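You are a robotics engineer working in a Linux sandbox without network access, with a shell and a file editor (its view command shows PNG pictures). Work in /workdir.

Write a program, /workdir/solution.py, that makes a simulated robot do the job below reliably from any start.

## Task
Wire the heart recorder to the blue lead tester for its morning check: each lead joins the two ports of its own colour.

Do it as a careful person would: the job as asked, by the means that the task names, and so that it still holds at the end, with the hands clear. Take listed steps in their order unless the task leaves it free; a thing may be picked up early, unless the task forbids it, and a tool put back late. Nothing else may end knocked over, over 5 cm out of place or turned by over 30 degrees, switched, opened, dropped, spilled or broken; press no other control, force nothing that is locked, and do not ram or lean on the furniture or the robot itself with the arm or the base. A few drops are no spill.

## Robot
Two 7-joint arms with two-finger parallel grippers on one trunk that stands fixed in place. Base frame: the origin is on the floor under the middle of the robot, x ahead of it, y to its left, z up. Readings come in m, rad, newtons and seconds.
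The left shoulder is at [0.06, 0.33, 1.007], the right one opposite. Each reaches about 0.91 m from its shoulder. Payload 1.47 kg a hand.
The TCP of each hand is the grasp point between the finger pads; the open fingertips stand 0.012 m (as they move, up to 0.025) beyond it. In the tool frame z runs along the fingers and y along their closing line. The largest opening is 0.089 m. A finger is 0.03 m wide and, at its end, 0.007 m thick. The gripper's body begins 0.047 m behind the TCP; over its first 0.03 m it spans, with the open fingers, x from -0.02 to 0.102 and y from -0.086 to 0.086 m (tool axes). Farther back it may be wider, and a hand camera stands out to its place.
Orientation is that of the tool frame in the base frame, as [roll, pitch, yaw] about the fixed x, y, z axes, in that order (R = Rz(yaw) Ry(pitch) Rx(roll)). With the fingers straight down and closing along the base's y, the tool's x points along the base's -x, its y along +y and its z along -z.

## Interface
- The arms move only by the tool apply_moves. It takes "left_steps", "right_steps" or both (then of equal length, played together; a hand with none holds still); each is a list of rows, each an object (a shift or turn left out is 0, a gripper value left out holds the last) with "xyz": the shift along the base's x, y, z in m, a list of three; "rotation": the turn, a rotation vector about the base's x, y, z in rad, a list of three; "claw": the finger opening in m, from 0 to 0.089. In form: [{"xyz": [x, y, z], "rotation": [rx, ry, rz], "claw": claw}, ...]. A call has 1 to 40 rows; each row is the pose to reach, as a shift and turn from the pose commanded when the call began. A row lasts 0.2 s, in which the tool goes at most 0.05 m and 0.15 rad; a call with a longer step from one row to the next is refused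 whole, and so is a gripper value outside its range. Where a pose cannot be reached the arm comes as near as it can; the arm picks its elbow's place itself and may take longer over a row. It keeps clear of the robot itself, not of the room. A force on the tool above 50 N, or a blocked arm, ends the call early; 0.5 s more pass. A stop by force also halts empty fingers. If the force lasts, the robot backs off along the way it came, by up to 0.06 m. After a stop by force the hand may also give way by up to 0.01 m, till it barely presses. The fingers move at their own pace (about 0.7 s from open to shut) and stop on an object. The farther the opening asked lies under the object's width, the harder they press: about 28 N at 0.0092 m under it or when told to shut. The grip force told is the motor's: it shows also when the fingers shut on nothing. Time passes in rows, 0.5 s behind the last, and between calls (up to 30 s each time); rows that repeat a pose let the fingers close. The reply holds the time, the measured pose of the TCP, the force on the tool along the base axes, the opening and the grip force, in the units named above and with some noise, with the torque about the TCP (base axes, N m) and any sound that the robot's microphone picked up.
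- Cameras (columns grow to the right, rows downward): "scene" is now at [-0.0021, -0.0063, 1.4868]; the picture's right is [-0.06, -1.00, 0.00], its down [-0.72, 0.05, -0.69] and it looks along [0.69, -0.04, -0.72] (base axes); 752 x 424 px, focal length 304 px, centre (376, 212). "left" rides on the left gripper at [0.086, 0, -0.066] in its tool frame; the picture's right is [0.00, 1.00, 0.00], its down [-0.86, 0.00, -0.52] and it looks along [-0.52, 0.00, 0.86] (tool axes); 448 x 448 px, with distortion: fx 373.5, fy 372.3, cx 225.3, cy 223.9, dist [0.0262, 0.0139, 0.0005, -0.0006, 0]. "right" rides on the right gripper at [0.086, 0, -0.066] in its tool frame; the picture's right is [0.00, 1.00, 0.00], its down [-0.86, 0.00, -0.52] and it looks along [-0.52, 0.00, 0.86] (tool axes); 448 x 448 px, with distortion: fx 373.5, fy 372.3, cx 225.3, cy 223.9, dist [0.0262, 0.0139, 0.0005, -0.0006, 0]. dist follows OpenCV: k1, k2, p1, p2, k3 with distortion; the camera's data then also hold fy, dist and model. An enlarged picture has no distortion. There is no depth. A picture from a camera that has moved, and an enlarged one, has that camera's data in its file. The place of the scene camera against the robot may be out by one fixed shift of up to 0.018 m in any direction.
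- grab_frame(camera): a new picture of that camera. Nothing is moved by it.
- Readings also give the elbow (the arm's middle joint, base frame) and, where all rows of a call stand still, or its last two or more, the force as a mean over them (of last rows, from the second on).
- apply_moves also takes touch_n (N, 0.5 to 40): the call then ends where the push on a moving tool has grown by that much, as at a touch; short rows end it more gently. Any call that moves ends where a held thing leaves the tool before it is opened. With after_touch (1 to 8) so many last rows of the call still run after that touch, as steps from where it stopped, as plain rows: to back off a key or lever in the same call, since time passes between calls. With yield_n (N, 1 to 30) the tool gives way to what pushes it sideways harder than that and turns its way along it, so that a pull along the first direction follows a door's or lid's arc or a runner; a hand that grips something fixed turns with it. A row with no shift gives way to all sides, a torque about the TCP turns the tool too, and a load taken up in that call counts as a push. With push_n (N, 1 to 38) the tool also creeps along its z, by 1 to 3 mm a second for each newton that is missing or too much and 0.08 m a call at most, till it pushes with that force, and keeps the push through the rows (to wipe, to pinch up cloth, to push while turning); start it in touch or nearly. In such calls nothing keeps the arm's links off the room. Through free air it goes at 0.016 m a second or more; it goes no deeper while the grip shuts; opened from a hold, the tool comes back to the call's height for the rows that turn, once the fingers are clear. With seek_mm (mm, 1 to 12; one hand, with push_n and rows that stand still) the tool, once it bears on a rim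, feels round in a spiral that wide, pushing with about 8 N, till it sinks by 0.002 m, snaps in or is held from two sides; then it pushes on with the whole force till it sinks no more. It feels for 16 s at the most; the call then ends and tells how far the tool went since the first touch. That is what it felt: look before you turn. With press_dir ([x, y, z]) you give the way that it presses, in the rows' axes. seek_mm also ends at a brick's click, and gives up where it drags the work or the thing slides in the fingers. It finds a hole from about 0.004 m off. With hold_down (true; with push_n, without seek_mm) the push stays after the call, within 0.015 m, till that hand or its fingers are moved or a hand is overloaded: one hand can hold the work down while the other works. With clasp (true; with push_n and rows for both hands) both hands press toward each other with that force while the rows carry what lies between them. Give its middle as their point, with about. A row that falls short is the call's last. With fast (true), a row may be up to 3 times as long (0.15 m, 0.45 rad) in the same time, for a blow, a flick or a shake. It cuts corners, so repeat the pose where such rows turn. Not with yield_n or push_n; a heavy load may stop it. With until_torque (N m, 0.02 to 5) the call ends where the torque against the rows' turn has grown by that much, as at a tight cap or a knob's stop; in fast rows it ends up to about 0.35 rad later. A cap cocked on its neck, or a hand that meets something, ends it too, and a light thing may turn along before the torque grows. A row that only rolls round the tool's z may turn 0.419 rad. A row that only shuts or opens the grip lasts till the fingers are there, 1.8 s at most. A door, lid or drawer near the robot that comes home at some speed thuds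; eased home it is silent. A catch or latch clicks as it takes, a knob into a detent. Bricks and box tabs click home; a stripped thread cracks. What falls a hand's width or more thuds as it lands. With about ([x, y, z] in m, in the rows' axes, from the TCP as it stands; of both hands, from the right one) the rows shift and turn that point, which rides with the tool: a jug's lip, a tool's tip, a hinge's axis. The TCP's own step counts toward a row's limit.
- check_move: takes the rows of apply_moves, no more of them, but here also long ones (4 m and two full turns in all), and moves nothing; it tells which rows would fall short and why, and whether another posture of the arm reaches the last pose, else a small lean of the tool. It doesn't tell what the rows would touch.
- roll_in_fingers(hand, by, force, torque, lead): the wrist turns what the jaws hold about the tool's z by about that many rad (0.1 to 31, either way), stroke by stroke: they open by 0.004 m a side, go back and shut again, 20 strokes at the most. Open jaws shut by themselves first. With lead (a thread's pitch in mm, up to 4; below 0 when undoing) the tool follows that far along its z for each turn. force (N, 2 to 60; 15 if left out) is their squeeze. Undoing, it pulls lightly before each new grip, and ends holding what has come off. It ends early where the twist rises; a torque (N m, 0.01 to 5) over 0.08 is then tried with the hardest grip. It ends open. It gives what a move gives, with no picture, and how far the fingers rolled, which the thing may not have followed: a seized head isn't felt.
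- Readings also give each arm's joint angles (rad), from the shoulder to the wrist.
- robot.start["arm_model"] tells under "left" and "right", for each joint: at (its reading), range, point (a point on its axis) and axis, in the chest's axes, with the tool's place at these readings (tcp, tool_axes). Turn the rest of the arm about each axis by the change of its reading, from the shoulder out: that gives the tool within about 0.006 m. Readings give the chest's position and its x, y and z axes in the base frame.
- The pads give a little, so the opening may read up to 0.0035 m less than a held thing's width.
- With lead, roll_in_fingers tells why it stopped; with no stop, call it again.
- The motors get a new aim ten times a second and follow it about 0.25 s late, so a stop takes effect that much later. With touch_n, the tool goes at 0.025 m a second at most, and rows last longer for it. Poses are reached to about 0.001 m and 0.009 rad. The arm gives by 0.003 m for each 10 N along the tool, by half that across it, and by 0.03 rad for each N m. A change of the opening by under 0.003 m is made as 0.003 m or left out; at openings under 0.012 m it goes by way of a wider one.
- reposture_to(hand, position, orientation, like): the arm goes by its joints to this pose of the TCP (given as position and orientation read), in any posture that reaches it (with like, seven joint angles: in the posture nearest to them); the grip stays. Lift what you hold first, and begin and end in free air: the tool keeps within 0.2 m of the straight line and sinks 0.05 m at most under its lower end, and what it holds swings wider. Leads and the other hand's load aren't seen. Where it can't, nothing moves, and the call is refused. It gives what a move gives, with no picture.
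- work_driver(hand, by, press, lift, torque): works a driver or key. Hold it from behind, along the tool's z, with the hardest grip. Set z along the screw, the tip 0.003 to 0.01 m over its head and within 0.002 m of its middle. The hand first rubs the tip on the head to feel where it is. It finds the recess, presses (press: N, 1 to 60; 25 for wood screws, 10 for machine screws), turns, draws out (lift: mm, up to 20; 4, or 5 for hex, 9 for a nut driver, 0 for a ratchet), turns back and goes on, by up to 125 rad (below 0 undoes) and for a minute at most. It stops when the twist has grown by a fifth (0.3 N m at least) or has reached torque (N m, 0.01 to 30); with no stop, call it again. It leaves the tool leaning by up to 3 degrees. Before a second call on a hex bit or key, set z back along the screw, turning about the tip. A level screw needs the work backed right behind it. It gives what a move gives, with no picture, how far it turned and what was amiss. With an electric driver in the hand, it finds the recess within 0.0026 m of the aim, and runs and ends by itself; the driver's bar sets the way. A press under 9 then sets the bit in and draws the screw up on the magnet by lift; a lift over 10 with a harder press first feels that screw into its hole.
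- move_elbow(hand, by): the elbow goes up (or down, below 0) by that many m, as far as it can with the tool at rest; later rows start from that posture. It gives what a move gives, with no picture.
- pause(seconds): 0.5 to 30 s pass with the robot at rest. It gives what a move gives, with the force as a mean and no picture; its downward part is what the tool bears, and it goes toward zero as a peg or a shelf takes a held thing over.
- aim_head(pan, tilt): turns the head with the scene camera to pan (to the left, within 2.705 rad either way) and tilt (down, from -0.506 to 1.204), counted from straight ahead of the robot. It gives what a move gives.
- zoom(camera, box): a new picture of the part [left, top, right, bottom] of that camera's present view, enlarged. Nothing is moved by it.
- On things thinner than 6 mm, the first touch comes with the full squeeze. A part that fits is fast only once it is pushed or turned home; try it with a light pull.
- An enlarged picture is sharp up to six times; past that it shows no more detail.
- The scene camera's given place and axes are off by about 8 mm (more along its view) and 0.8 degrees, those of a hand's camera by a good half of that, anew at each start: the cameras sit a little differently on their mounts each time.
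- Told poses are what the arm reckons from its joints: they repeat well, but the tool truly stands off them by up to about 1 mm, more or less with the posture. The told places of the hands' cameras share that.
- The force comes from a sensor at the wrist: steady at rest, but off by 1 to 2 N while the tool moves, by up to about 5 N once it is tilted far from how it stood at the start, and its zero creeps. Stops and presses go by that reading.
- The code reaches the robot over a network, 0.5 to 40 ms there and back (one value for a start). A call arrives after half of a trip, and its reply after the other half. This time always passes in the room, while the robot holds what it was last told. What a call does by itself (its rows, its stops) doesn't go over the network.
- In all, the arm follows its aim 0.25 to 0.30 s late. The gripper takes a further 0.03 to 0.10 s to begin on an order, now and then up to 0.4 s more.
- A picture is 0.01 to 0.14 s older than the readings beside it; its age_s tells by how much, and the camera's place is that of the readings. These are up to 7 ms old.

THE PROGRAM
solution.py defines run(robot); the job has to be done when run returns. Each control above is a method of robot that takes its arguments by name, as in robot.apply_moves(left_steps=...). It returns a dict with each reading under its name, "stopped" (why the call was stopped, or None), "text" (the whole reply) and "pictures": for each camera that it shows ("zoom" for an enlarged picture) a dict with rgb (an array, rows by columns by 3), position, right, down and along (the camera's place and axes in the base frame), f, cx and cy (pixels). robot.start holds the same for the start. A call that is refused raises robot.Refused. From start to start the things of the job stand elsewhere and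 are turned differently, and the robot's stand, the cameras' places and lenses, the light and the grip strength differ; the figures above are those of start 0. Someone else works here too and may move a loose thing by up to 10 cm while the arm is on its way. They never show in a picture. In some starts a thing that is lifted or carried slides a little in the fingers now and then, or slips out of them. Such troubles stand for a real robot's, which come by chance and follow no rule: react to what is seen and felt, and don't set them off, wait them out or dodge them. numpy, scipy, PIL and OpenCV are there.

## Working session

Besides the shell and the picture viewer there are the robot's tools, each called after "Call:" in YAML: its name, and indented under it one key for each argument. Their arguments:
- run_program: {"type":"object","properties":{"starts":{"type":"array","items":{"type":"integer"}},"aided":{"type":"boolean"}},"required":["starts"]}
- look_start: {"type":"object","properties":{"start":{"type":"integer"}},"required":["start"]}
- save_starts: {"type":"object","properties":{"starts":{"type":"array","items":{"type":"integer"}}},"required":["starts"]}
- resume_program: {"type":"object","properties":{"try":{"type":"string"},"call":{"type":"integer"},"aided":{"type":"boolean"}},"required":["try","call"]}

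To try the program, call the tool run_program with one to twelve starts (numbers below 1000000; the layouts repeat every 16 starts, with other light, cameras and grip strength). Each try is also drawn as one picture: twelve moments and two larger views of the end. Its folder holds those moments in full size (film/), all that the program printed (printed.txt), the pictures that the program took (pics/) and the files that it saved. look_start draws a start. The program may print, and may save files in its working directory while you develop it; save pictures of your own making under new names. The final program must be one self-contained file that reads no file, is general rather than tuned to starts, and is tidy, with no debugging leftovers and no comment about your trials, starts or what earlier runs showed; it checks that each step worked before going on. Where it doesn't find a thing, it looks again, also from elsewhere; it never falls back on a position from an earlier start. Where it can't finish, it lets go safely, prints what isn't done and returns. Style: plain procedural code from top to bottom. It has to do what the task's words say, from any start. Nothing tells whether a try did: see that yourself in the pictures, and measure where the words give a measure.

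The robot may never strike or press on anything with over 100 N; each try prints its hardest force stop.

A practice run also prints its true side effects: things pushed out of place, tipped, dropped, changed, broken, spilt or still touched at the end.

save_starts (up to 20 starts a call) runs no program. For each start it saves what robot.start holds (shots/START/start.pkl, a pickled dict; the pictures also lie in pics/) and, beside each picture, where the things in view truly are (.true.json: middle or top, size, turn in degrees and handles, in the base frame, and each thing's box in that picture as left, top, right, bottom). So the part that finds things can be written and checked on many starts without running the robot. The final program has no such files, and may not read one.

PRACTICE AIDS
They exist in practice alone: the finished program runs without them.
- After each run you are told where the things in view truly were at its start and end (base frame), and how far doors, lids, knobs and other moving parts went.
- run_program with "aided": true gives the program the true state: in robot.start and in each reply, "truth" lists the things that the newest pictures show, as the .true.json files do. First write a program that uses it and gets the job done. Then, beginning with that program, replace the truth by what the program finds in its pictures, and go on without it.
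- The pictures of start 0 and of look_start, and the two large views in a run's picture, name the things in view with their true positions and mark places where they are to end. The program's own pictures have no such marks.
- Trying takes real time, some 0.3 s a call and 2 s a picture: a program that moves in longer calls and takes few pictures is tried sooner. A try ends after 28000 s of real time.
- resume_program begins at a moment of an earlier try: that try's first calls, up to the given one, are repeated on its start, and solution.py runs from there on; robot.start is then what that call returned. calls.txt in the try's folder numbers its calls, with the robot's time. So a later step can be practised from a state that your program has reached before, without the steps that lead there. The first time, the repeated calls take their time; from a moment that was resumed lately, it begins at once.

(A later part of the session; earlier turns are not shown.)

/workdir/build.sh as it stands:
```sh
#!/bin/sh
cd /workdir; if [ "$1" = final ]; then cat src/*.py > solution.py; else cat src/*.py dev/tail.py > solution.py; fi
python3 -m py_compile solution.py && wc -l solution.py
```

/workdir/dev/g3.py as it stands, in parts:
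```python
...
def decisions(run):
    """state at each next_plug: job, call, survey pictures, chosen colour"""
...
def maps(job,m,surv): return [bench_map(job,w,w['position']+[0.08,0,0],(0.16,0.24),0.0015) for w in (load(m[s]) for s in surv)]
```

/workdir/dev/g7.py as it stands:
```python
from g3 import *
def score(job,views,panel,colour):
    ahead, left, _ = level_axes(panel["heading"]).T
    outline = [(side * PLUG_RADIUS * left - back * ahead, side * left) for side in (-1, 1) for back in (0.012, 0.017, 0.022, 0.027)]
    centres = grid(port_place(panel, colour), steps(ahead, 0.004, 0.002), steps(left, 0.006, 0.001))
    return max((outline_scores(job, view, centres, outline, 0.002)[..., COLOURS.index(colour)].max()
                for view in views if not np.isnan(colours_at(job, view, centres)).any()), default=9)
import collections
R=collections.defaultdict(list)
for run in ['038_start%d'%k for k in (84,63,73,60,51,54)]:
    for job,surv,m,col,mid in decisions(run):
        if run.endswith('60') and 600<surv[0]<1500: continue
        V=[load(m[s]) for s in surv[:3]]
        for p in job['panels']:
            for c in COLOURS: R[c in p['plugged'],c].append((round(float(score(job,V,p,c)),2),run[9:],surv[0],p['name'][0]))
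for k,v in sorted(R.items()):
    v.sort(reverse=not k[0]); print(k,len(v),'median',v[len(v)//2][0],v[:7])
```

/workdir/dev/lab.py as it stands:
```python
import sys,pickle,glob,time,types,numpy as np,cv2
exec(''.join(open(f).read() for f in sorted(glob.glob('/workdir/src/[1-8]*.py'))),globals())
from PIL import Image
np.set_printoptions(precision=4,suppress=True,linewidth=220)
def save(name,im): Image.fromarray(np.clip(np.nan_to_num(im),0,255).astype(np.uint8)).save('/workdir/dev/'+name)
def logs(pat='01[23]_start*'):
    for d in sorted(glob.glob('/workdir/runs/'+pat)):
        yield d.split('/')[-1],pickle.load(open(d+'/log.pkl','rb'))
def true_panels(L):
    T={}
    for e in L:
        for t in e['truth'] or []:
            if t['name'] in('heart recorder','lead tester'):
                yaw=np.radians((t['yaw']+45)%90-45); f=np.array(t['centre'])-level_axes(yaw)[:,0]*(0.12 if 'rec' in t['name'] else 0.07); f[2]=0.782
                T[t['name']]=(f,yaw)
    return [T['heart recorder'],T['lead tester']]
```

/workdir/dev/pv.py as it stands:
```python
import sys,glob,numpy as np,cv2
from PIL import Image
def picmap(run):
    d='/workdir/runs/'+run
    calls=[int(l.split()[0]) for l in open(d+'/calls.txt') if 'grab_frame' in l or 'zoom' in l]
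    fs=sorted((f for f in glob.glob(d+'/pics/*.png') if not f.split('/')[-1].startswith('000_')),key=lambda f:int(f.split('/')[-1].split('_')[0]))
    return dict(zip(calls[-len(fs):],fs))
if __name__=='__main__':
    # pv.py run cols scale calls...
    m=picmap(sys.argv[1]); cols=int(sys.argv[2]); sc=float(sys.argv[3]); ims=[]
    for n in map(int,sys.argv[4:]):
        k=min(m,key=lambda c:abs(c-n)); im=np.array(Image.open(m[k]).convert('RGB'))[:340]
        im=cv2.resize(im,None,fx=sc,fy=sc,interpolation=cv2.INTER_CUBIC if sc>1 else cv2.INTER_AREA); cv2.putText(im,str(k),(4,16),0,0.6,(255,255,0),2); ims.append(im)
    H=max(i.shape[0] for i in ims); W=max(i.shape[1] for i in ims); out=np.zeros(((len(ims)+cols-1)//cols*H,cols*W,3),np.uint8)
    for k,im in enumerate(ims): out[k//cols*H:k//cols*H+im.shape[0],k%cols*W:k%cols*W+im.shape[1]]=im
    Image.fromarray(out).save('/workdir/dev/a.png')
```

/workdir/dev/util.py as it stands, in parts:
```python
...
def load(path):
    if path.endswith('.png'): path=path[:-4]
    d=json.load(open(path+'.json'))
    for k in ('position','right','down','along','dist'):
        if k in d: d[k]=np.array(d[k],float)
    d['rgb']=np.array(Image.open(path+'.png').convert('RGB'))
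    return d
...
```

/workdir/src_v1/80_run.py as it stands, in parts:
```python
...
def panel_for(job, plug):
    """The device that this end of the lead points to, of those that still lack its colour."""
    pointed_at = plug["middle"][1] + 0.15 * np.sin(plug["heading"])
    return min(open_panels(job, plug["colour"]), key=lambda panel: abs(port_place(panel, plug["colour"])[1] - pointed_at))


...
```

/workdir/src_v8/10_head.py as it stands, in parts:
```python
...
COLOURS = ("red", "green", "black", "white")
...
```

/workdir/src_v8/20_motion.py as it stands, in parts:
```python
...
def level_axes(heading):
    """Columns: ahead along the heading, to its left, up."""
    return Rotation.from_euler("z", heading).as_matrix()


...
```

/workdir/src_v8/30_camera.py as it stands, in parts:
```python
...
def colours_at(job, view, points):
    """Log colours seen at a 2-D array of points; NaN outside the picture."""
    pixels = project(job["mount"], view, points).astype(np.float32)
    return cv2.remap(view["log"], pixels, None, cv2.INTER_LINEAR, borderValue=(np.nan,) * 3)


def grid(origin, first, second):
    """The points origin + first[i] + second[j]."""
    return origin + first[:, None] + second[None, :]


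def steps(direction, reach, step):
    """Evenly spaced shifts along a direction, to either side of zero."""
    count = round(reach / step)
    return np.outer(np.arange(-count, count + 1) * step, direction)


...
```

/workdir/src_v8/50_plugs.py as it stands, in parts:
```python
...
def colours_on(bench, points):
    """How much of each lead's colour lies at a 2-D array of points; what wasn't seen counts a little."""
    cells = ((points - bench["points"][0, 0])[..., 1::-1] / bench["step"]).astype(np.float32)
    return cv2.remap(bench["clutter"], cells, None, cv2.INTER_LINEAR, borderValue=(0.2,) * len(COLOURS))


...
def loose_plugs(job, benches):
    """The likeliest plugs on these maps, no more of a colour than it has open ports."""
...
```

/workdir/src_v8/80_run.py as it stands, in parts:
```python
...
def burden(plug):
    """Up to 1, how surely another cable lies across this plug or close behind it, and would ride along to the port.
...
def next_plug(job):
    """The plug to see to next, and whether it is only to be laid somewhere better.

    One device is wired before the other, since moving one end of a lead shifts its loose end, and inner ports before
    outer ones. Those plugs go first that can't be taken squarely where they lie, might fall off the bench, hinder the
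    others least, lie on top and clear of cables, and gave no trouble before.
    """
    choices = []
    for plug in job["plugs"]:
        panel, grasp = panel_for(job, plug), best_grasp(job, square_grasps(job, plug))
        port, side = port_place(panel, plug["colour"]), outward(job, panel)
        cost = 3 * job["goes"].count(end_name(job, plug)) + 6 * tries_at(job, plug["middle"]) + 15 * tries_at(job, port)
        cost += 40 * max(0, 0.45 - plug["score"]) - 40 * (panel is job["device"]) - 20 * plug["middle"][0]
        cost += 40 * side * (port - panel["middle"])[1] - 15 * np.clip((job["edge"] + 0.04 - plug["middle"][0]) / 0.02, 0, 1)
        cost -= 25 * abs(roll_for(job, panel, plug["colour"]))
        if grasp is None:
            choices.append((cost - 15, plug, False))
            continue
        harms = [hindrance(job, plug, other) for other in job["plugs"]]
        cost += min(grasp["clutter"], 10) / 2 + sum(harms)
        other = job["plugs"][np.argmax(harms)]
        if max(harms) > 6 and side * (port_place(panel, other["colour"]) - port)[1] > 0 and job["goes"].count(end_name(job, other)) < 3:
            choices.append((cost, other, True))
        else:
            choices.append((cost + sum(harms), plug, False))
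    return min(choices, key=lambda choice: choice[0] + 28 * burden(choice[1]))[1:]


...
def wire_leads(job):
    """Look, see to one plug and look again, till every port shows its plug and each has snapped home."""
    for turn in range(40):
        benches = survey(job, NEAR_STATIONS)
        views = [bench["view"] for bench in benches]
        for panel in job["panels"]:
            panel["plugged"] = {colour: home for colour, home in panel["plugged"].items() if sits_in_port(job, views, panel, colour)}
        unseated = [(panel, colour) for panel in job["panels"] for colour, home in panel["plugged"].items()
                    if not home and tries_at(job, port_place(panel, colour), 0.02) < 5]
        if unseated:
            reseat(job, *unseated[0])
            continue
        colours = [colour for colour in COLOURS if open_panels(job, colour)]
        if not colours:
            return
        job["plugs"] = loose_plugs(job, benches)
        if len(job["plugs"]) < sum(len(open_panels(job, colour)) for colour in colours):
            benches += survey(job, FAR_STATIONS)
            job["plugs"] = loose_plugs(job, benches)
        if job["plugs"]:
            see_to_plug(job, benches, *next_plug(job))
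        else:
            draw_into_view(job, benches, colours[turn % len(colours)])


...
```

View /workdir/dev/a.png

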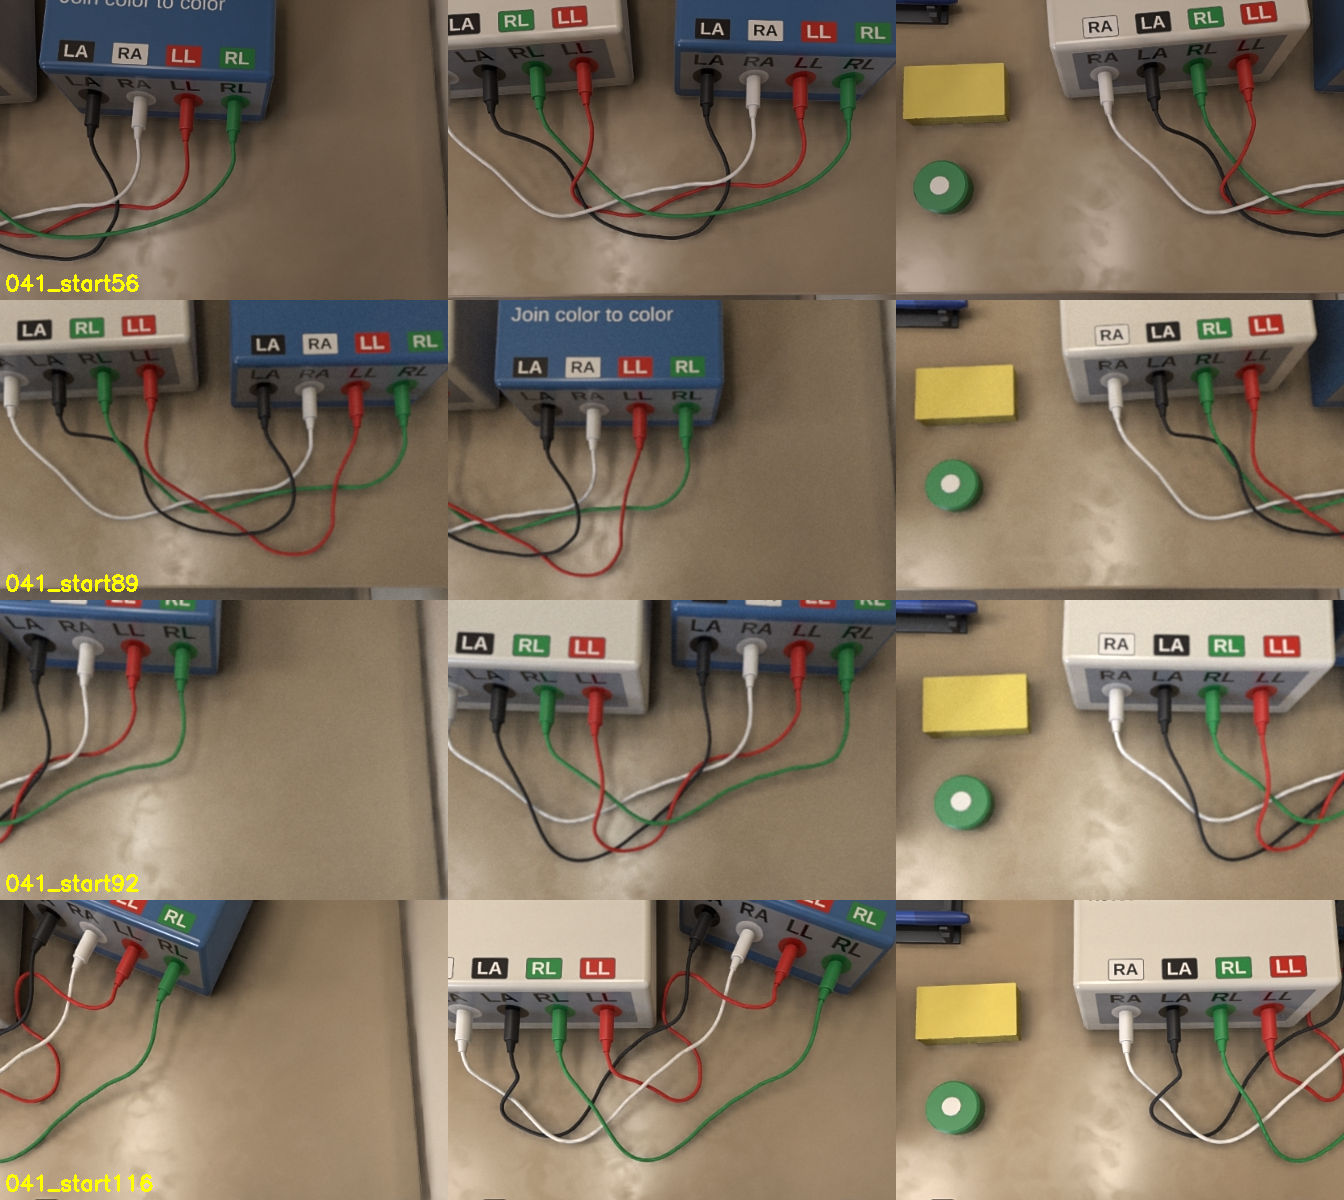

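```bash
cd /workdir && python3 dev/sum.py 041_start62 041_start53 | grep -v "!!" | cut -c1-150 | awk '/==/{n=0} n++<11'; python3 dev/pv.py 041_start62 3 1 35 37 39 352 354 356 421 423 425
```

```text
== 041_start62
   black 0.650,-0.267  #40 s.66 h-92 tw40 c0/9 z1.1 loose g11.9 LAY (0.616,-0.289 h-44) z5.4
   black 0.621,-0.293  #68 s.79 h-54 tw0 c0/0 z0.2 firm g12.5 p1 f-1.4 >5.7 R >2.5 ~3.5 ~4.0 ~4.6 ~5.1 ~6.5 * ~8.2 ~8.8 OK
   red   0.611,-0.233  #127 s.87 h-84 tw0 c0/0 z0.3 firm g12.5 p1 f-0.8 >5.4 R >2.1 ~3.9 ~4.9 ~5.7 * ~7.2 ~8.2 OK
   green 0.524,-0.277  #186 s.73 h-90 tw0 c0/0 z0.3 firm g12.5 p1 f-1.2 >6.5 R >2.6 ~5.7 * ~8.3 ~8.8 OK
   white 0.583,-0.324  #242 s.76 h-88 tw8 c0/1 z0.6 firm g12.5 p1 f-0.2 >6.4 R >2.6 ~4.3 ~5.5 * ~7.3 ~8.5 OK
   red   0.587,0.108  #301 s.86 h89 tw0 c0/0 z-0.0 firm g12.5 p1 f1.3 >8.7 R * >7.2 ~8.3 OK
   green 0.527,0.038  #361 s.83 h84 tw0 c3/3 z0.3 firm g12.5 p1 f0.1 >7.0 R >3.4 ~5.6 * ~8.0 ~8.4 OK
   black 0.684,0.088  #426 s.76 h80 tw-40 CABLE-LOW(0.620,-0.022) c0/37 z-0.4 loose g2.6 LAY (0.556,-0.083 h13) NOCARRY z6.3
     survey 6
   black 0.690,0.083  #475 s.42 h73 tw-40 CABLE(0.614,-0.047) c3/40 z3.7 loose g3.3 LAY (0.549,-0.108 h11) NOCARRY z7.3
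== 041_start53
   black 0.636,-0.272  #41 s.71 h-87 tw24 c5/9 z2.8 loose g12.4 LAY (0.616,-0.286 h-70) z4.3
   red   0.729,-0.388  #69 s.73 h-72 tw62 CABLE-LOW(0.710,-0.350) c0/24 z-0.1 loose g2.4 LAY (0.529,-0.319 h-20) z-0.5
   black 0.618,-0.296  #106 s.69 h-80 tw0 c0/0 z0.3 firm g12.4 p1 f-0.6 >6.1 R >3.1 ~4.8 * ~7.5 ~8.1 OK
   white 0.574,-0.255  #161 s.76 h-91 tw0 c0/0 z0.1 firm g12.4 p1 f0.9 >7.6 R >2.7 ~4.7 ~5.3 ~6.2 ~6.8 ~8.2 * ~9.0 ~10.0 OK
   red   0.574,-0.359  #223 s.81 h-64 tw0 c0/0 z0.2 firm g12.4 p1 f0.4 >8.1 R >1.9 ~3.5 ~4.1 ~5.8 * ~6.9 ~8.1 OK
   green 0.546,-0.283  #282 s.82 h-81 tw0 c0/0 z0.5 firm g12.4 p1 f-0.1 >7.4 R >1.3 ~3.2 ~5.2 ~6.4 ~7.9 ~9.0 * ~10.2 ~11.2 OK
   red   0.618,0.011  #344 s.55 h89 tw0 c0/0 z0.3 firm g12.4 p1 f1.0 >7.3 R >5.2 ~6.8 ~7.3 ~7.5 ~7.7 ~7.8 ~7.9 ~8.0 ~8.1 ~9.9 ~10.1 ~10.6 ~10.8 ~10.8 
   RESEAT #421 R >0.9 * ~3.6 ~4.1
   black 0.694,0.048  #450 s.38 h103 tw-81 CABLE(0.643,-0.088) c0/52 z0.1 loose g2.0 LAY (0.599,-0.150 h22) z3.0
   black 0.688,0.018  #488 s.38 h57 tw31 CABLE(0.602,-0.068) c1/48 z0.0 loose g2.0 LAY (0.578,-0.110 h29) z0.8
```

View /workdir/dev/a.png

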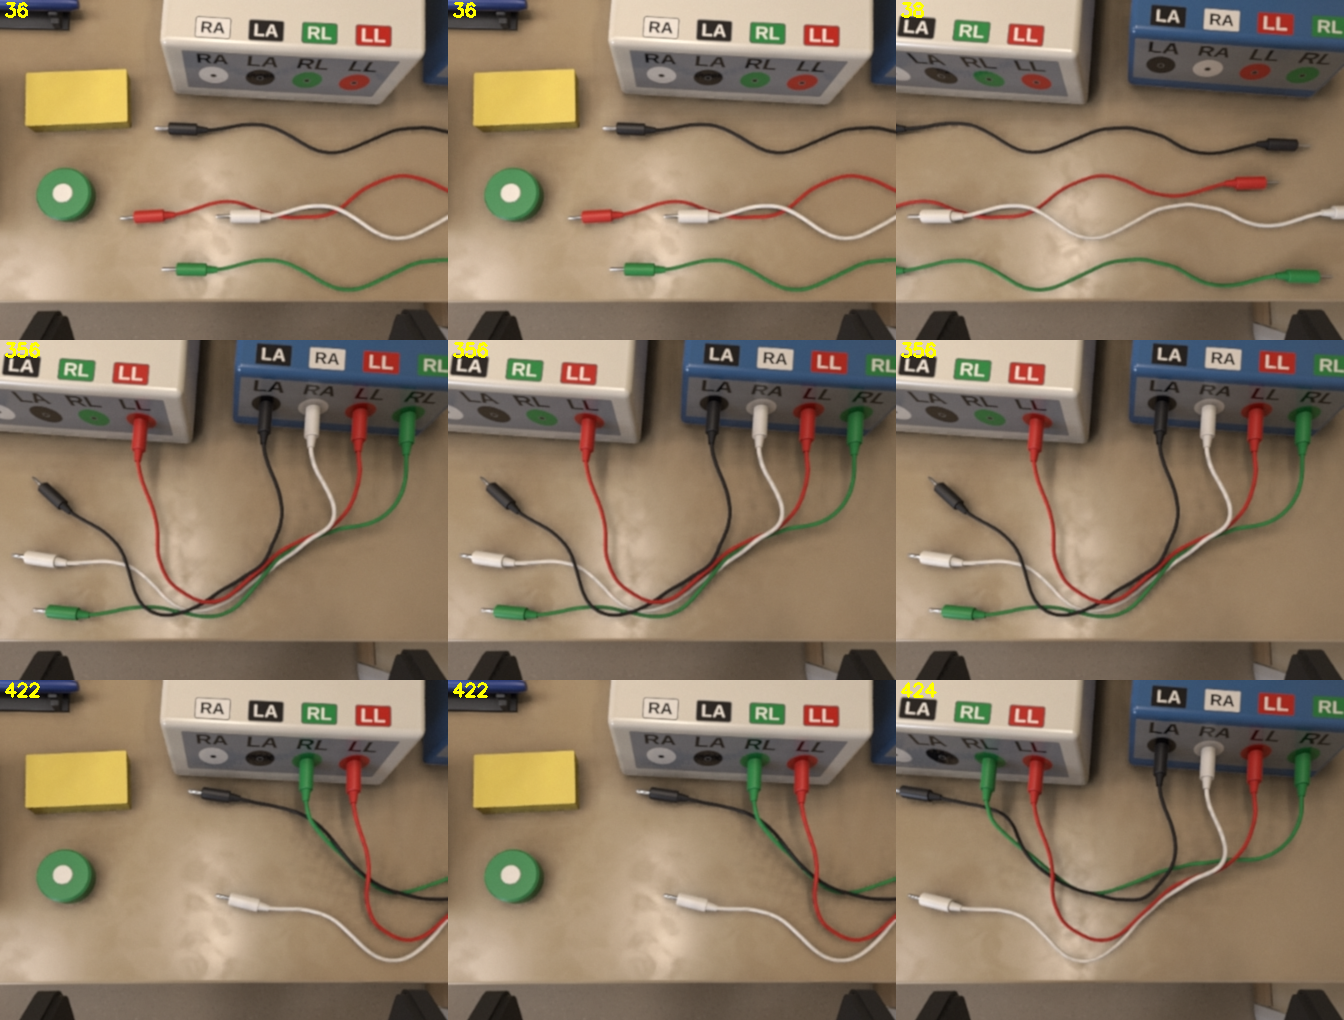

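```bash
cd /workdir && cat dev/g5.py; cat dev/g3.py; python3 dev/pv.py 041_start53 3 1 339 341 343 445 447 449
```

```text
from g3 import *
tiles=[]
for run in sys.argv[1:]:
    for job,surv,m,col,mid in decisions(run):
        if col is None or (run.endswith('60') and surv[0]>640) or (run.endswith('84') and surv[0]>740): continue
        B=maps(job,m,surv); job['plugs']=loose_plugs(job,B)
        p,aside=next_plug(job); same=np.linalg.norm(p['middle']-mid)<0.01
        print(run[9:],surv[-1],'old',col,'| new',p['colour']+'-'+panel_for(job,p)['name'][0],'ASIDE'*aside,'' if same else 'CHANGED',' '.join('%s%s:%.1f'%(q['colour'][0],panel_for(job,q)['name'][0].upper(),burden(q)) for q in job['plugs'] if burden(q)>0),flush=True)
        for plug in job['plugs']:
            view=plug['bench']['view']; a,b,_=level_axes(plug['heading']).T
            pts=grid(plug['middle']-0.045*a,steps(b,0.04,0.0005),steps(a,0.075,0.0005))
            im=np.clip(np.nan_to_num(np.exp(colours_at(job,view,pts))-6)*1.3,0,255).astype(np.uint8).copy()
            cv2.putText(im,'%s %d %s %.2f'%(run[9:],surv[-1],plug['colour'],burden(plug)),(2,12),0,0.45,(0,255,255),1)
            tiles.append((burden(plug),im,(run,plug['colour'],tuple((plug['middle'][:2]*100).round()))))
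pickle.dump(tiles,open('/tmp/tiles_%s.pkl'%sys.argv[1],'wb'))
from lab import *
from c3 import load
from pv import picmap
import re,copy
START=pickle.load(open('/workdir/shots/0/start.pkl','rb'))
def decisions(run):
    """state at each next_plug: job, call, survey pictures, chosen colour"""
    d='/workdir/runs/'+run; job=pickle.load(open(d+'/job.pkl','rb')); m=picmap(run); L=open(d+'/log.txt').read().split('\n')
    st=[l for l in L if l.startswith('  state')][1]; P=re.findall(r'middle:(\[[^\]]*\]), heading:([-\d.]+)',st)
    for p,(mi,h) in zip(job['panels'],P): p['middle']=np.array(eval(mi)); p['heading']=float(h); p['plugged']={}
    job.update(robot=types.SimpleNamespace(start=START),reply=START,tried=[],goes=[],device=None,hang=0.023,plugs=[])
    col=None; pan=None; surv=[]
    for i,l in enumerate(L):
        if l.startswith('> survey') and not L[i-1].startswith('= loose'): surv=[]
        if re.match(r'  pic \d+',l): surv.append(int(l.split()[-1]))
        r=re.search(r'= refit_panel .*middle:(\[[^\]]*\]), heading:([-\d.]+), name:(\w+)',l)
        if r: pan=[p for p in job['panels'] if p['name']==r[3]][0]; pan['middle']=np.array(eval(r[1])); pan['heading']=float(r[2])
        if '< plug_in True' in l: pan['plugged'][col]=True; job['device']=pan
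        r=re.search(r'= next_plug \[\{colour:(\w+), middle:(\[[^\]]*\])',l)
        if r: col=r[1]; yield job,list(surv),m,col,np.array(eval(r[2]))
        if l.startswith('END'): yield job,list(surv),m,None,None
def maps(job,m,surv): return [bench_map(job,w,w['position']+[0.08,0,0],(0.16,0.24),0.0015) for w in (load(m[s]) for s in surv)]
```

View /workdir/dev/a.png

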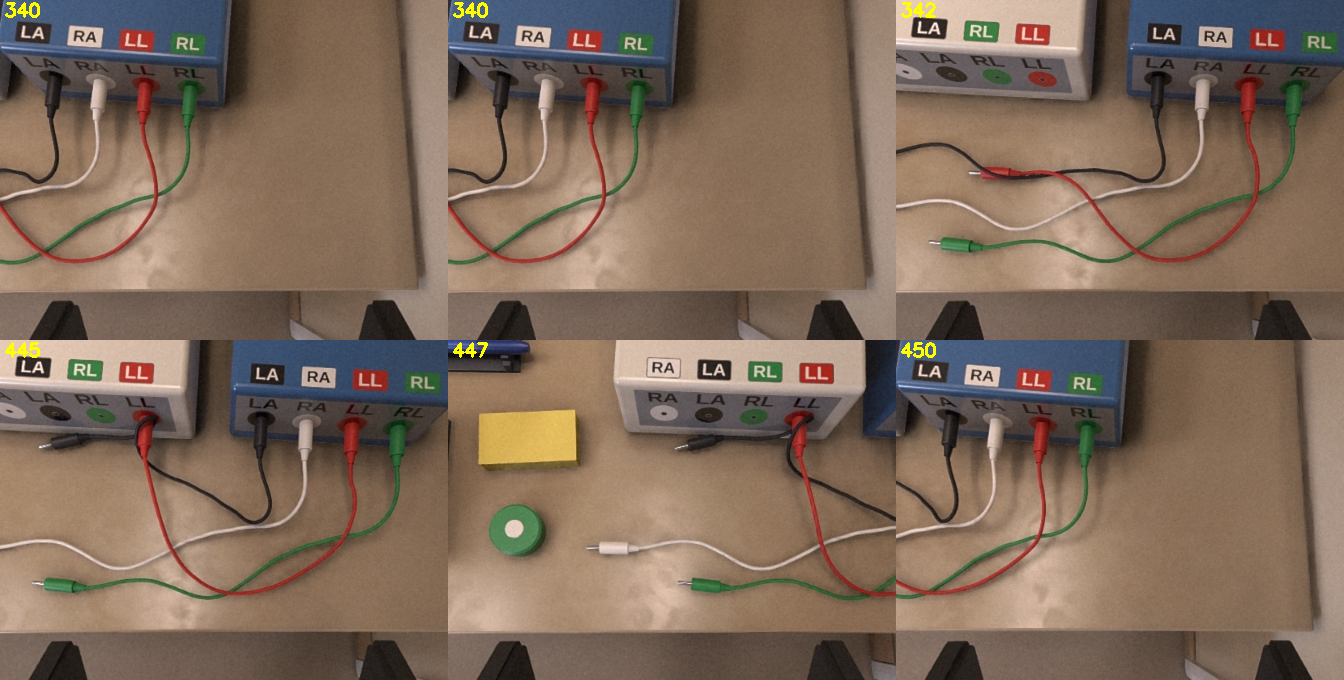

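```bash
cd /workdir/dev && python3 - <<'E'
s=open('g7.py').read()
s=s.replace("inspect.getsource(next_plug)","(lambda t:t[t.index('def next_plug'):t.index('def move_end')])(open('/workdir/src/80_run.py').read())")
open('g7.py','w').write(s)
E
python3 g7.py 041_start62 360; python3 g7.py 041_start53 344
```

```text
[('green', np.float64(-53.3), False, np.float64(0.86)), ('black', np.float64(-11.9), False, np.float64(0.0)), ('white', np.float64(-9.0), False, np.float64(0.71))]
[356, 358, 361] green -> green False
green 0.77 -10:0.0/1.0 -5:0.0/1.0 0:0.0/1.0 5:0.0/1.0 10:0.0/1.0 15:0.0/1.0 20:0.0/1.0 25:0.0/0.7 30:0.1/0.6 35:0.1/0.6 40:0.1/0.7 45:0.0/0.7 50:0.0/0.7 55:0.0/0.6 60:0.0/0.7 65:0.0/0.7 70:1.3/0.4 75:2.3/0.1 80:0.0/0.8 85:0.1/0.6 90:0.0/0.7 95:0.0/0.7 100:0.0/0.8 105:2.0/0.1
black 0.63 -10:0.0/0.9 -5:0.0/0.9 0:0.0/0.9 5:0.0/0.9 10:0.0/0.9 15:0.0/1.0 20:0.0/0.9 25:0.0/0.5 30:0.0/0.4 35:0.0/0.3 40:0.0/0.3 45:0.0/0.3 50:0.0/0.4 55:0.0/0.2 60:0.0/0.2 65:0.0/0.3 70:0.0/0.4 75:0.0/0.3 80:0.0/0.2 85:0.0/0.2 90:0.0/0.2 95:0.0/0.3 100:0.0/0.1 105:0.0/0.5
white 0.59 -10:0.0/1.0 -5:0.0/1.0 0:0.0/1.0 5:0.0/1.0 10:0.0/1.0 15:0.0/1.0 20:0.0/1.0 25:0.0/1.0 30:0.0/0.9 35:0.0/0.9 40:0.0/1.0 45:0.0/0.9 50:0.0/0.8 55:0.0/0.8 60:0.0/0.9 65:0.0/0.7 70:0.0/0.7 75:0.0/0.8 80:0.8/0.0 85:1.2/0.0 90:0.0/0.1 95:0.0/0.5 100:0.0/0.6 105:0.0/0.6
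[('green', np.float64(12.2), False, np.float64(0.0)), ('black', np.float64(28.2), False, np.float64(0.0)), ('white', np.float64(70.8), False, np.float64(0.0)), ('red', np.float64(-14.9), False, np.float64(0.0))]
[340, 342, 344] red -> red False
green 0.82 -10:0.0/1.0 -5:0.0/1.0 0:0.0/1.0 5:0.0/1.0 10:0.0/1.0 15:0.0/1.0 20:0.0/1.0 25:0.0/0.6 30:0.0/0.6 35:0.0/0.7 40:0.0/0.8 45:0.0/0.8 50:0.0/0.7 55:0.0/0.7 60:0.0/0.8 65:0.0/0.7 70:0.0/0.7 75:0.0/0.7 80:0.0/0.7 85:0.0/0.7 90:0.0/0.7 95:0.0/0.6 100:0.0/0.7 105:0.0/0.7
black 0.68 -10:0.0/0.9 -5:0.0/0.9 0:0.0/1.0 5:0.0/0.9 10:0.0/1.0 15:0.0/1.0 20:0.0/1.0 25:0.0/0.5 30:0.0/0.4 35:0.0/0.2 40:0.0/0.2 45:0.0/0.1 50:0.0/0.2 55:0.0/0.0 60:0.0/0.1 65:0.0/0.0 70:0.0/0.2 75:0.0/0.2 80:0.0/0.3 85:0.0/0.2 90:0.0/0.4 95:0.0/0.3 100:0.0/0.2 105:0.0/0.3
white 0.68 -10:0.0/1.0 -5:0.0/1.0 0:0.0/1.0 5:0.0/1.0 10:0.0/1.0 15:0.0/0.9 20:0.0/0.9 25:0.0/0.6 30:0.0/0.6 35:0.0/0.7 40:0.0/0.7 45:0.0/0.5 50:0.0/0.6 55:0.0/0.6 60:0.0/0.6 65:0.0/0.6 70:0.0/0.6 75:0.0/0.7 80:0.0/0.8 85:0.0/0.7 90:0.0/0.7 95:0.0/0.9 100:0.0/0.9 105:0.0/0.9
red 0.59 -10:0.0/0.9 -5:0.0/0.5 0:0.0/0.5 5:0.0/0.7 10:0.0/1.0 15:0.0/1.0 20:0.0/1.0 25:0.0/0.8 30:0.0/0.9 35:0.0/0.8 40:0.0/1.0 45:0.0/1.0 50:0.0/1.0 55:0.0/0.9 60:0.0/0.9 65:0.0/0.8 70:0.0/0.9 75:0.0/0.9 80:0.0/0.8 85:0.0/0.9 90:0.0/0.9 95:0.0/0.9 100:0.0/0.8 105:0.0/0.7
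```

```bash
cd /workdir/dev && cat > g8.py <<'E'
from g3 import *
# table of every decision: the choices' costs, burdens and the plugs' places
src=(lambda t:t[t.index('def next_plug'):t.index('def move_end')])(open('/workdir/src/80_run.py').read()).replace('    return min(choices','    return choices\n    return min(choices')
G=dict(next_plug.__globals__); exec(src,G)
out=[]
for run in sys.argv[2:]:
    for job,surv,m,col,mid in decisions(run):
        if col is None: continue
        B=maps(job,m,surv); job['plugs']=loose_plugs(job,B)
        if not job['plugs']: continue
        ch=G['next_plug'](job); P=[]
        for plug,c in zip(job['plugs'],ch):
            a,b,_=level_axes(plug['heading']).T; pan=panel_for(job,plug)
            own=colours_on(plug['bench'],grid(plug['middle'],steps(a,0.011,0.001),steps(b,0.002,0.001)))[...,COLOURS.index(plug['colour'])]
            view=plug['bench']['view']; pts=grid(plug['middle']-0.035*a,steps(b,0.03,0.0005),steps(a,0.07,0.0005))
            im=np.clip(np.nan_to_num(np.exp(colours_at(job,view,pts))-6)*1.3,0,255).astype(np.uint8).copy()
            P.append(dict(colour=plug['colour'],middle=plug['middle'],heading=plug['heading'],score=plug['score'],cost=c[0],aside=c[2],burden=burden(plug),own=own,im=im,panel=pan['name'],
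                          face=float((pan['middle']-plug['middle'])@level_axes(pan['heading'])[:,0]),chosen=np.linalg.norm(plug['middle']-mid)<0.01))
        out.append(dict(run=run,call=surv[-1],plugs=P,plugged=[list(p['plugged']) for p in job['panels']]))
pickle.dump(out,open('/tmp/dec_%s.pkl'%sys.argv[1],'wb'))
E
R=$(ls ../runs | grep -E "^04[01]_"); A=$(echo "$R" | awk 'NR%2'); B=$(echo "$R" | awk 'NR%2==0'); (timeout 560 python3 g8.py a $A 2>&1 | tail -3) & (timeout 560 python3 g8.py b $B 2>&1 | tail -3); wait; ls -la /tmp/dec_*
```

```text
-rw-r--r-- 1 agent agent 50646958 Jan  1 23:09 /tmp/dec_a.pkl
-rw-r--r-- 1 agent agent 54344483 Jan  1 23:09 /tmp/dec_b.pkl
```

```bash
cd /workdir/dev && cat > g9.py <<'E'
import pickle,numpy as np,cv2
from PIL import Image
D=pickle.load(open('/tmp/dec_a.pkl','rb'))+pickle.load(open('/tmp/dec_b.pkl','rb'))
print(len(D))
for d,n in zip(D,D[1:]+[None]):
    c=[p for p in d['plugs'] if p['chosen']]
    if not c: continue
    c=c[0]; own=c['own'].mean(1).min(); moved=[]
    if n and n['run']==d['run']:
        for p in d['plugs']:
            if p['colour']==c['colour']: continue
            q=[q for q in n['plugs'] if q['colour']==p['colour'] and q['panel']==p['panel']]
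            if q and p['face']-q[0]['face']>0.015: moved.append('%s %.0f->%.0f'%(p['colour'],p['face']*1000,q[0]['face']*1000))
            if not q: moved.append(p['colour']+' gone')
    done=n is None or n['run']!=d['run'] or n['plugged']!=d['plugged']
    if c['burden']>0.2 or moved or own<0.7:
        alt=sorted((p['cost']+28*p['burden']-c['cost']-28*c['burden'],p['colour'],p['burden']) for p in d['plugs'] if p is not c)
        print(d['run'][9:],d['call'],c['colour'],c['panel'][0],'PLUG' if done else 'lay ','b%.2f own%.2f s%.2f'%(c['burden'],own,c['score']),moved,' '.join('%s+%.0f(b%.1f)'%(a[1],a[0],a[2]) for a in alt[:2]))
E
python3 g9.py
```

```text
231
100 299 black r PLUG b0.36 own0.96 s0.69 [] black+11(b0.0) red+13(b0.0)
100 458 white t lay  b1.00 own0.96 s0.62 [] red+-0(b0.0) green+3(b0.0)
49 281 red r lay  b0.64 own1.00 s0.59 [] green+3(b0.0) black+25(b0.0)
49 311 red r PLUG b0.79 own1.00 s0.77 [] white+23(b0.0) green+29(b1.0)
76 190 green r PLUG b0.29 own1.00 s0.76 [] black+17(b0.0) white+24(b0.3)
76 252 black r PLUG b0.00 own0.69 s0.48 [] white+8(b0.3) black+52(b0.8)
76 315 white r PLUG b1.00 own0.97 s0.52 [] black+26(b0.8) red+29(b0.0)
76 378 black t lay  b0.36 own1.00 s0.62 [] white+14(b0.0) red+27(b0.0)
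116 330 black r PLUG b0.29 own0.95 s0.66 [] black+11(b0.0) red+15(b0.0)
116 494 white t PLUG b1.00 own1.00 s0.61 ['red 45->16'] red+0(b0.0) green+3(b0.0)
56 446 white t lay  b0.36 own1.00 s0.69 [] red+9(b0.0) green+34(b0.0)
56 475 white t PLUG b0.64 own1.00 s0.80 [] red+3(b0.0) green+28(b0.0)
59 340 red r PLUG b0.07 own1.00 s0.57 ['black 67->40'] black+20(b0.0) white+32(b0.0)
62 361 green r PLUG b0.86 own1.00 s0.77 ['black 64->20'] black+17(b0.0) white+40(b0.7)
62 426 black r lay  b0.50 own0.72 s0.28 [] white+18(b0.0)
62 659 black r lay  b0.36 own0.52 s0.23 [] white+20(b0.0)
62 690 black r lay  b0.00 own0.63 s0.25 [] white+31(b0.0)
62 721 black r lay  b0.00 own0.52 s0.22 [] white+30(b0.0)
62 752 black r lay  b0.00 own0.46 s0.21 [] white+29(b0.0)
62 785 black r lay  b0.00 own0.39 s0.22 [] white+30(b0.0)
62 882 black r lay  b1.00 own0.08 s0.35 [] 
62 908 black r lay  b1.00 own0.11 s0.33 [] 
70 280 red t PLUG b0.79 own1.00 s0.74 [] red+20(b0.0) green+23(b0.0)
89 49 black t lay  b0.00 own1.00 s0.65 ['red 41->17'] red+0(b0.0) red+4(b0.0)
89 266 white t lay  b1.00 own0.30 s0.31 [] red+4(b0.0) black+47(b0.0)
89 529 green r PLUG b1.00 own1.00 s0.63 [] white+48(b1.0)
89 588 white t lay  b1.00 own0.00 s0.38 [] 
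89 619 white t lay  b1.00 own1.00 s0.60 [] 
89 647 white t PLUG b0.36 own1.00 s0.71 [] 
48 170 white t PLUG b0.29 own1.00 s0.63 [] red+12(b0.0) black+16(b0.0)
48 346 black r lay  b0.07 own0.56 s0.46 [] red+14(b0.0) green+39(b0.7)
48 376 red r lay  b0.21 own1.00 s0.70 [] green+24(b0.9) black+31(b0.0)
48 526 green r PLUG b1.00 own0.54 s0.64 [] white+1(b0.3)
50 457 black t lay  b1.00 own1.00 s0.68 [] green+12(b0.0)
79 436 red r PLUG b0.21 own1.00 s0.74 [] black+8(b0.0) white+47(b0.6)
79 560 white r PLUG b0.43 own1.00 s0.73 [] 
53 106 black t PLUG b0.79 own0.97 s0.66 [] red+-21(b0.0) green+1(b0.0)
53 161 white t PLUG b0.50 own1.00 s0.55 [] red+6(b0.0) black+12(b0.0)
53 282 green t PLUG b0.43 own1.00 s0.78 [] red+22(b0.0) black+47(b0.0)
53 344 red r PLUG b0.00 own0.76 s0.59 ['black 75->9'] green+27(b0.0) black+43(b0.0)
53 488 black r lay  b0.86 own0.28 s0.24 [] green+-6(b0.0) white+26(b0.0)
53 531 black r lay  b0.57 own0.41 s0.51 [] green+10(b0.0) white+42(b0.0)
53 562 black r lay  b0.57 own0.55 s0.62 [] green+9(b0.0) white+42(b0.0)
53 587 black r lay  b0.71 own0.92 s0.73 [] green+5(b0.0) white+38(b0.0)
53 612 black r lay  b0.64 own0.60 s0.59 [] green+8(b0.0) white+40(b0.0)
58 165 black t PLUG b0.50 own0.97 s0.72 [] black+14(b0.0) red+27(b0.0)
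58 438 red r lay  b0.43 own1.00 s0.54 [] black+10(b0.0) white+16(b0.0)
61 305 green t PLUG b0.43 own1.00 s0.66 [] red+22(b0.0) green+26(b0.0)
67 193 red t PLUG b0.29 own1.00 s0.61 [] red+43(b0.1) green+55(b0.0)
67 317 red r PLUG b0.50 own1.00 s0.68 [] green+37(b1.0) black+39(b0.0)
67 378 black r lay  b1.00 own0.89 s0.67 [] green+-17(b1.0) white+-6(b0.0)
67 503 black r PLUG b0.57 own0.92 s0.59 [] white+11(b0.0)
71 70 black t lay  b0.00 own0.70 s0.33 [] white+0(b0.0) white+5(b0.3)
71 264 red t PLUG b0.64 own1.00 s0.62 [] white+13(b0.0) red+19(b0.0)
71 419 green r PLUG b0.57 own1.00 s0.76 [] red+6(b0.8) white+45(b0.0)
71 479 red r PLUG b0.79 own1.00 s0.71 [] white+22(b0.0) black+33(b0.8)
71 542 white r lay  b0.64 own1.00 s0.68 [] black+33(b0.9)
71 568 white r lay  b0.64 own1.00 s0.58 [] black+34(b0.9)
71 602 black r lay  b0.86 own0.90 s0.65 [] white+-6(b0.5)
71 632 white r lay  b0.71 own1.00 s0.54 [] black+18(b0.5)
71 705 black r lay  b1.00 own0.91 s0.60 [] white+-8(b0.0)
71 739 black r lay  b0.57 own1.00 s0.78 [] white+4(b0.0)
92 260 white r PLUG b0.93 own0.91 s0.48 [] black+11(b0.3) white+30(b0.0)
```

```bash
cd /workdir && sed -i 's/for turn in range(40):/for turn in range(60):/' src/80_run.py && ./build.sh final && python3 - <<'E'
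import ast,re
s=open('/workdir/solution.py').read(); t=ast.parse(s)
defs=[n.name for n in t.body if isinstance(n,ast.FunctionDef)]+[x.id for n in t.body if isinstance(n,ast.Assign) for x in n.targets if isinstance(x,ast.Name)]
defs+=[(a.asname or a.name) for n in t.body if isinstance(n,(ast.Import,ast.ImportFrom)) for a in n.names]
used=[n.id for n in ast.walk(t) if isinstance(n,ast.Name) and isinstance(n.ctx,ast.Load)]
print('unused',[d for d in defs if d not in used]); print('dups',[d for d in set(defs) if defs.count(d)>1])
for f in ast.walk(t):
    if isinstance(f,ast.FunctionDef):
        loads={n.id for n in ast.walk(f) if isinstance(n,ast.Name) and isinstance(n.ctx,ast.Load)}
        names=[a.arg for a in f.args.args]+[n.id for n in ast.walk(f) if isinstance(n,ast.Name) and isinstance(n.ctx,ast.Store)]
        u=[n for n in names if n not in loads and n!='_']
        if u: print(f.name,u)
print('longest',max(map(len,s.split('\n'))))
for i,l in enumerate(s.split('\n')):
    if re.search(r'open\(|truth|pickle|print\(|trial|start \d|debug|TODO|class ',l): print(i+1,l)
E
cp solution.py final_v1.py
```

```text
1409 solution.py
unused ['run']
dups []
longest 138
1388     print("Not done: " + "; ".join(left_over) + "." if left_over else "Done: each lead joins the two ports of its colour.")
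1397         print("Not done: the two rows of ports weren't found, and no lead is plugged in.")
1401         print("Not done: the bench wasn't felt where it was seen, and no lead is plugged in.")
1407         print(f"Stopped early: {trouble}.")
```

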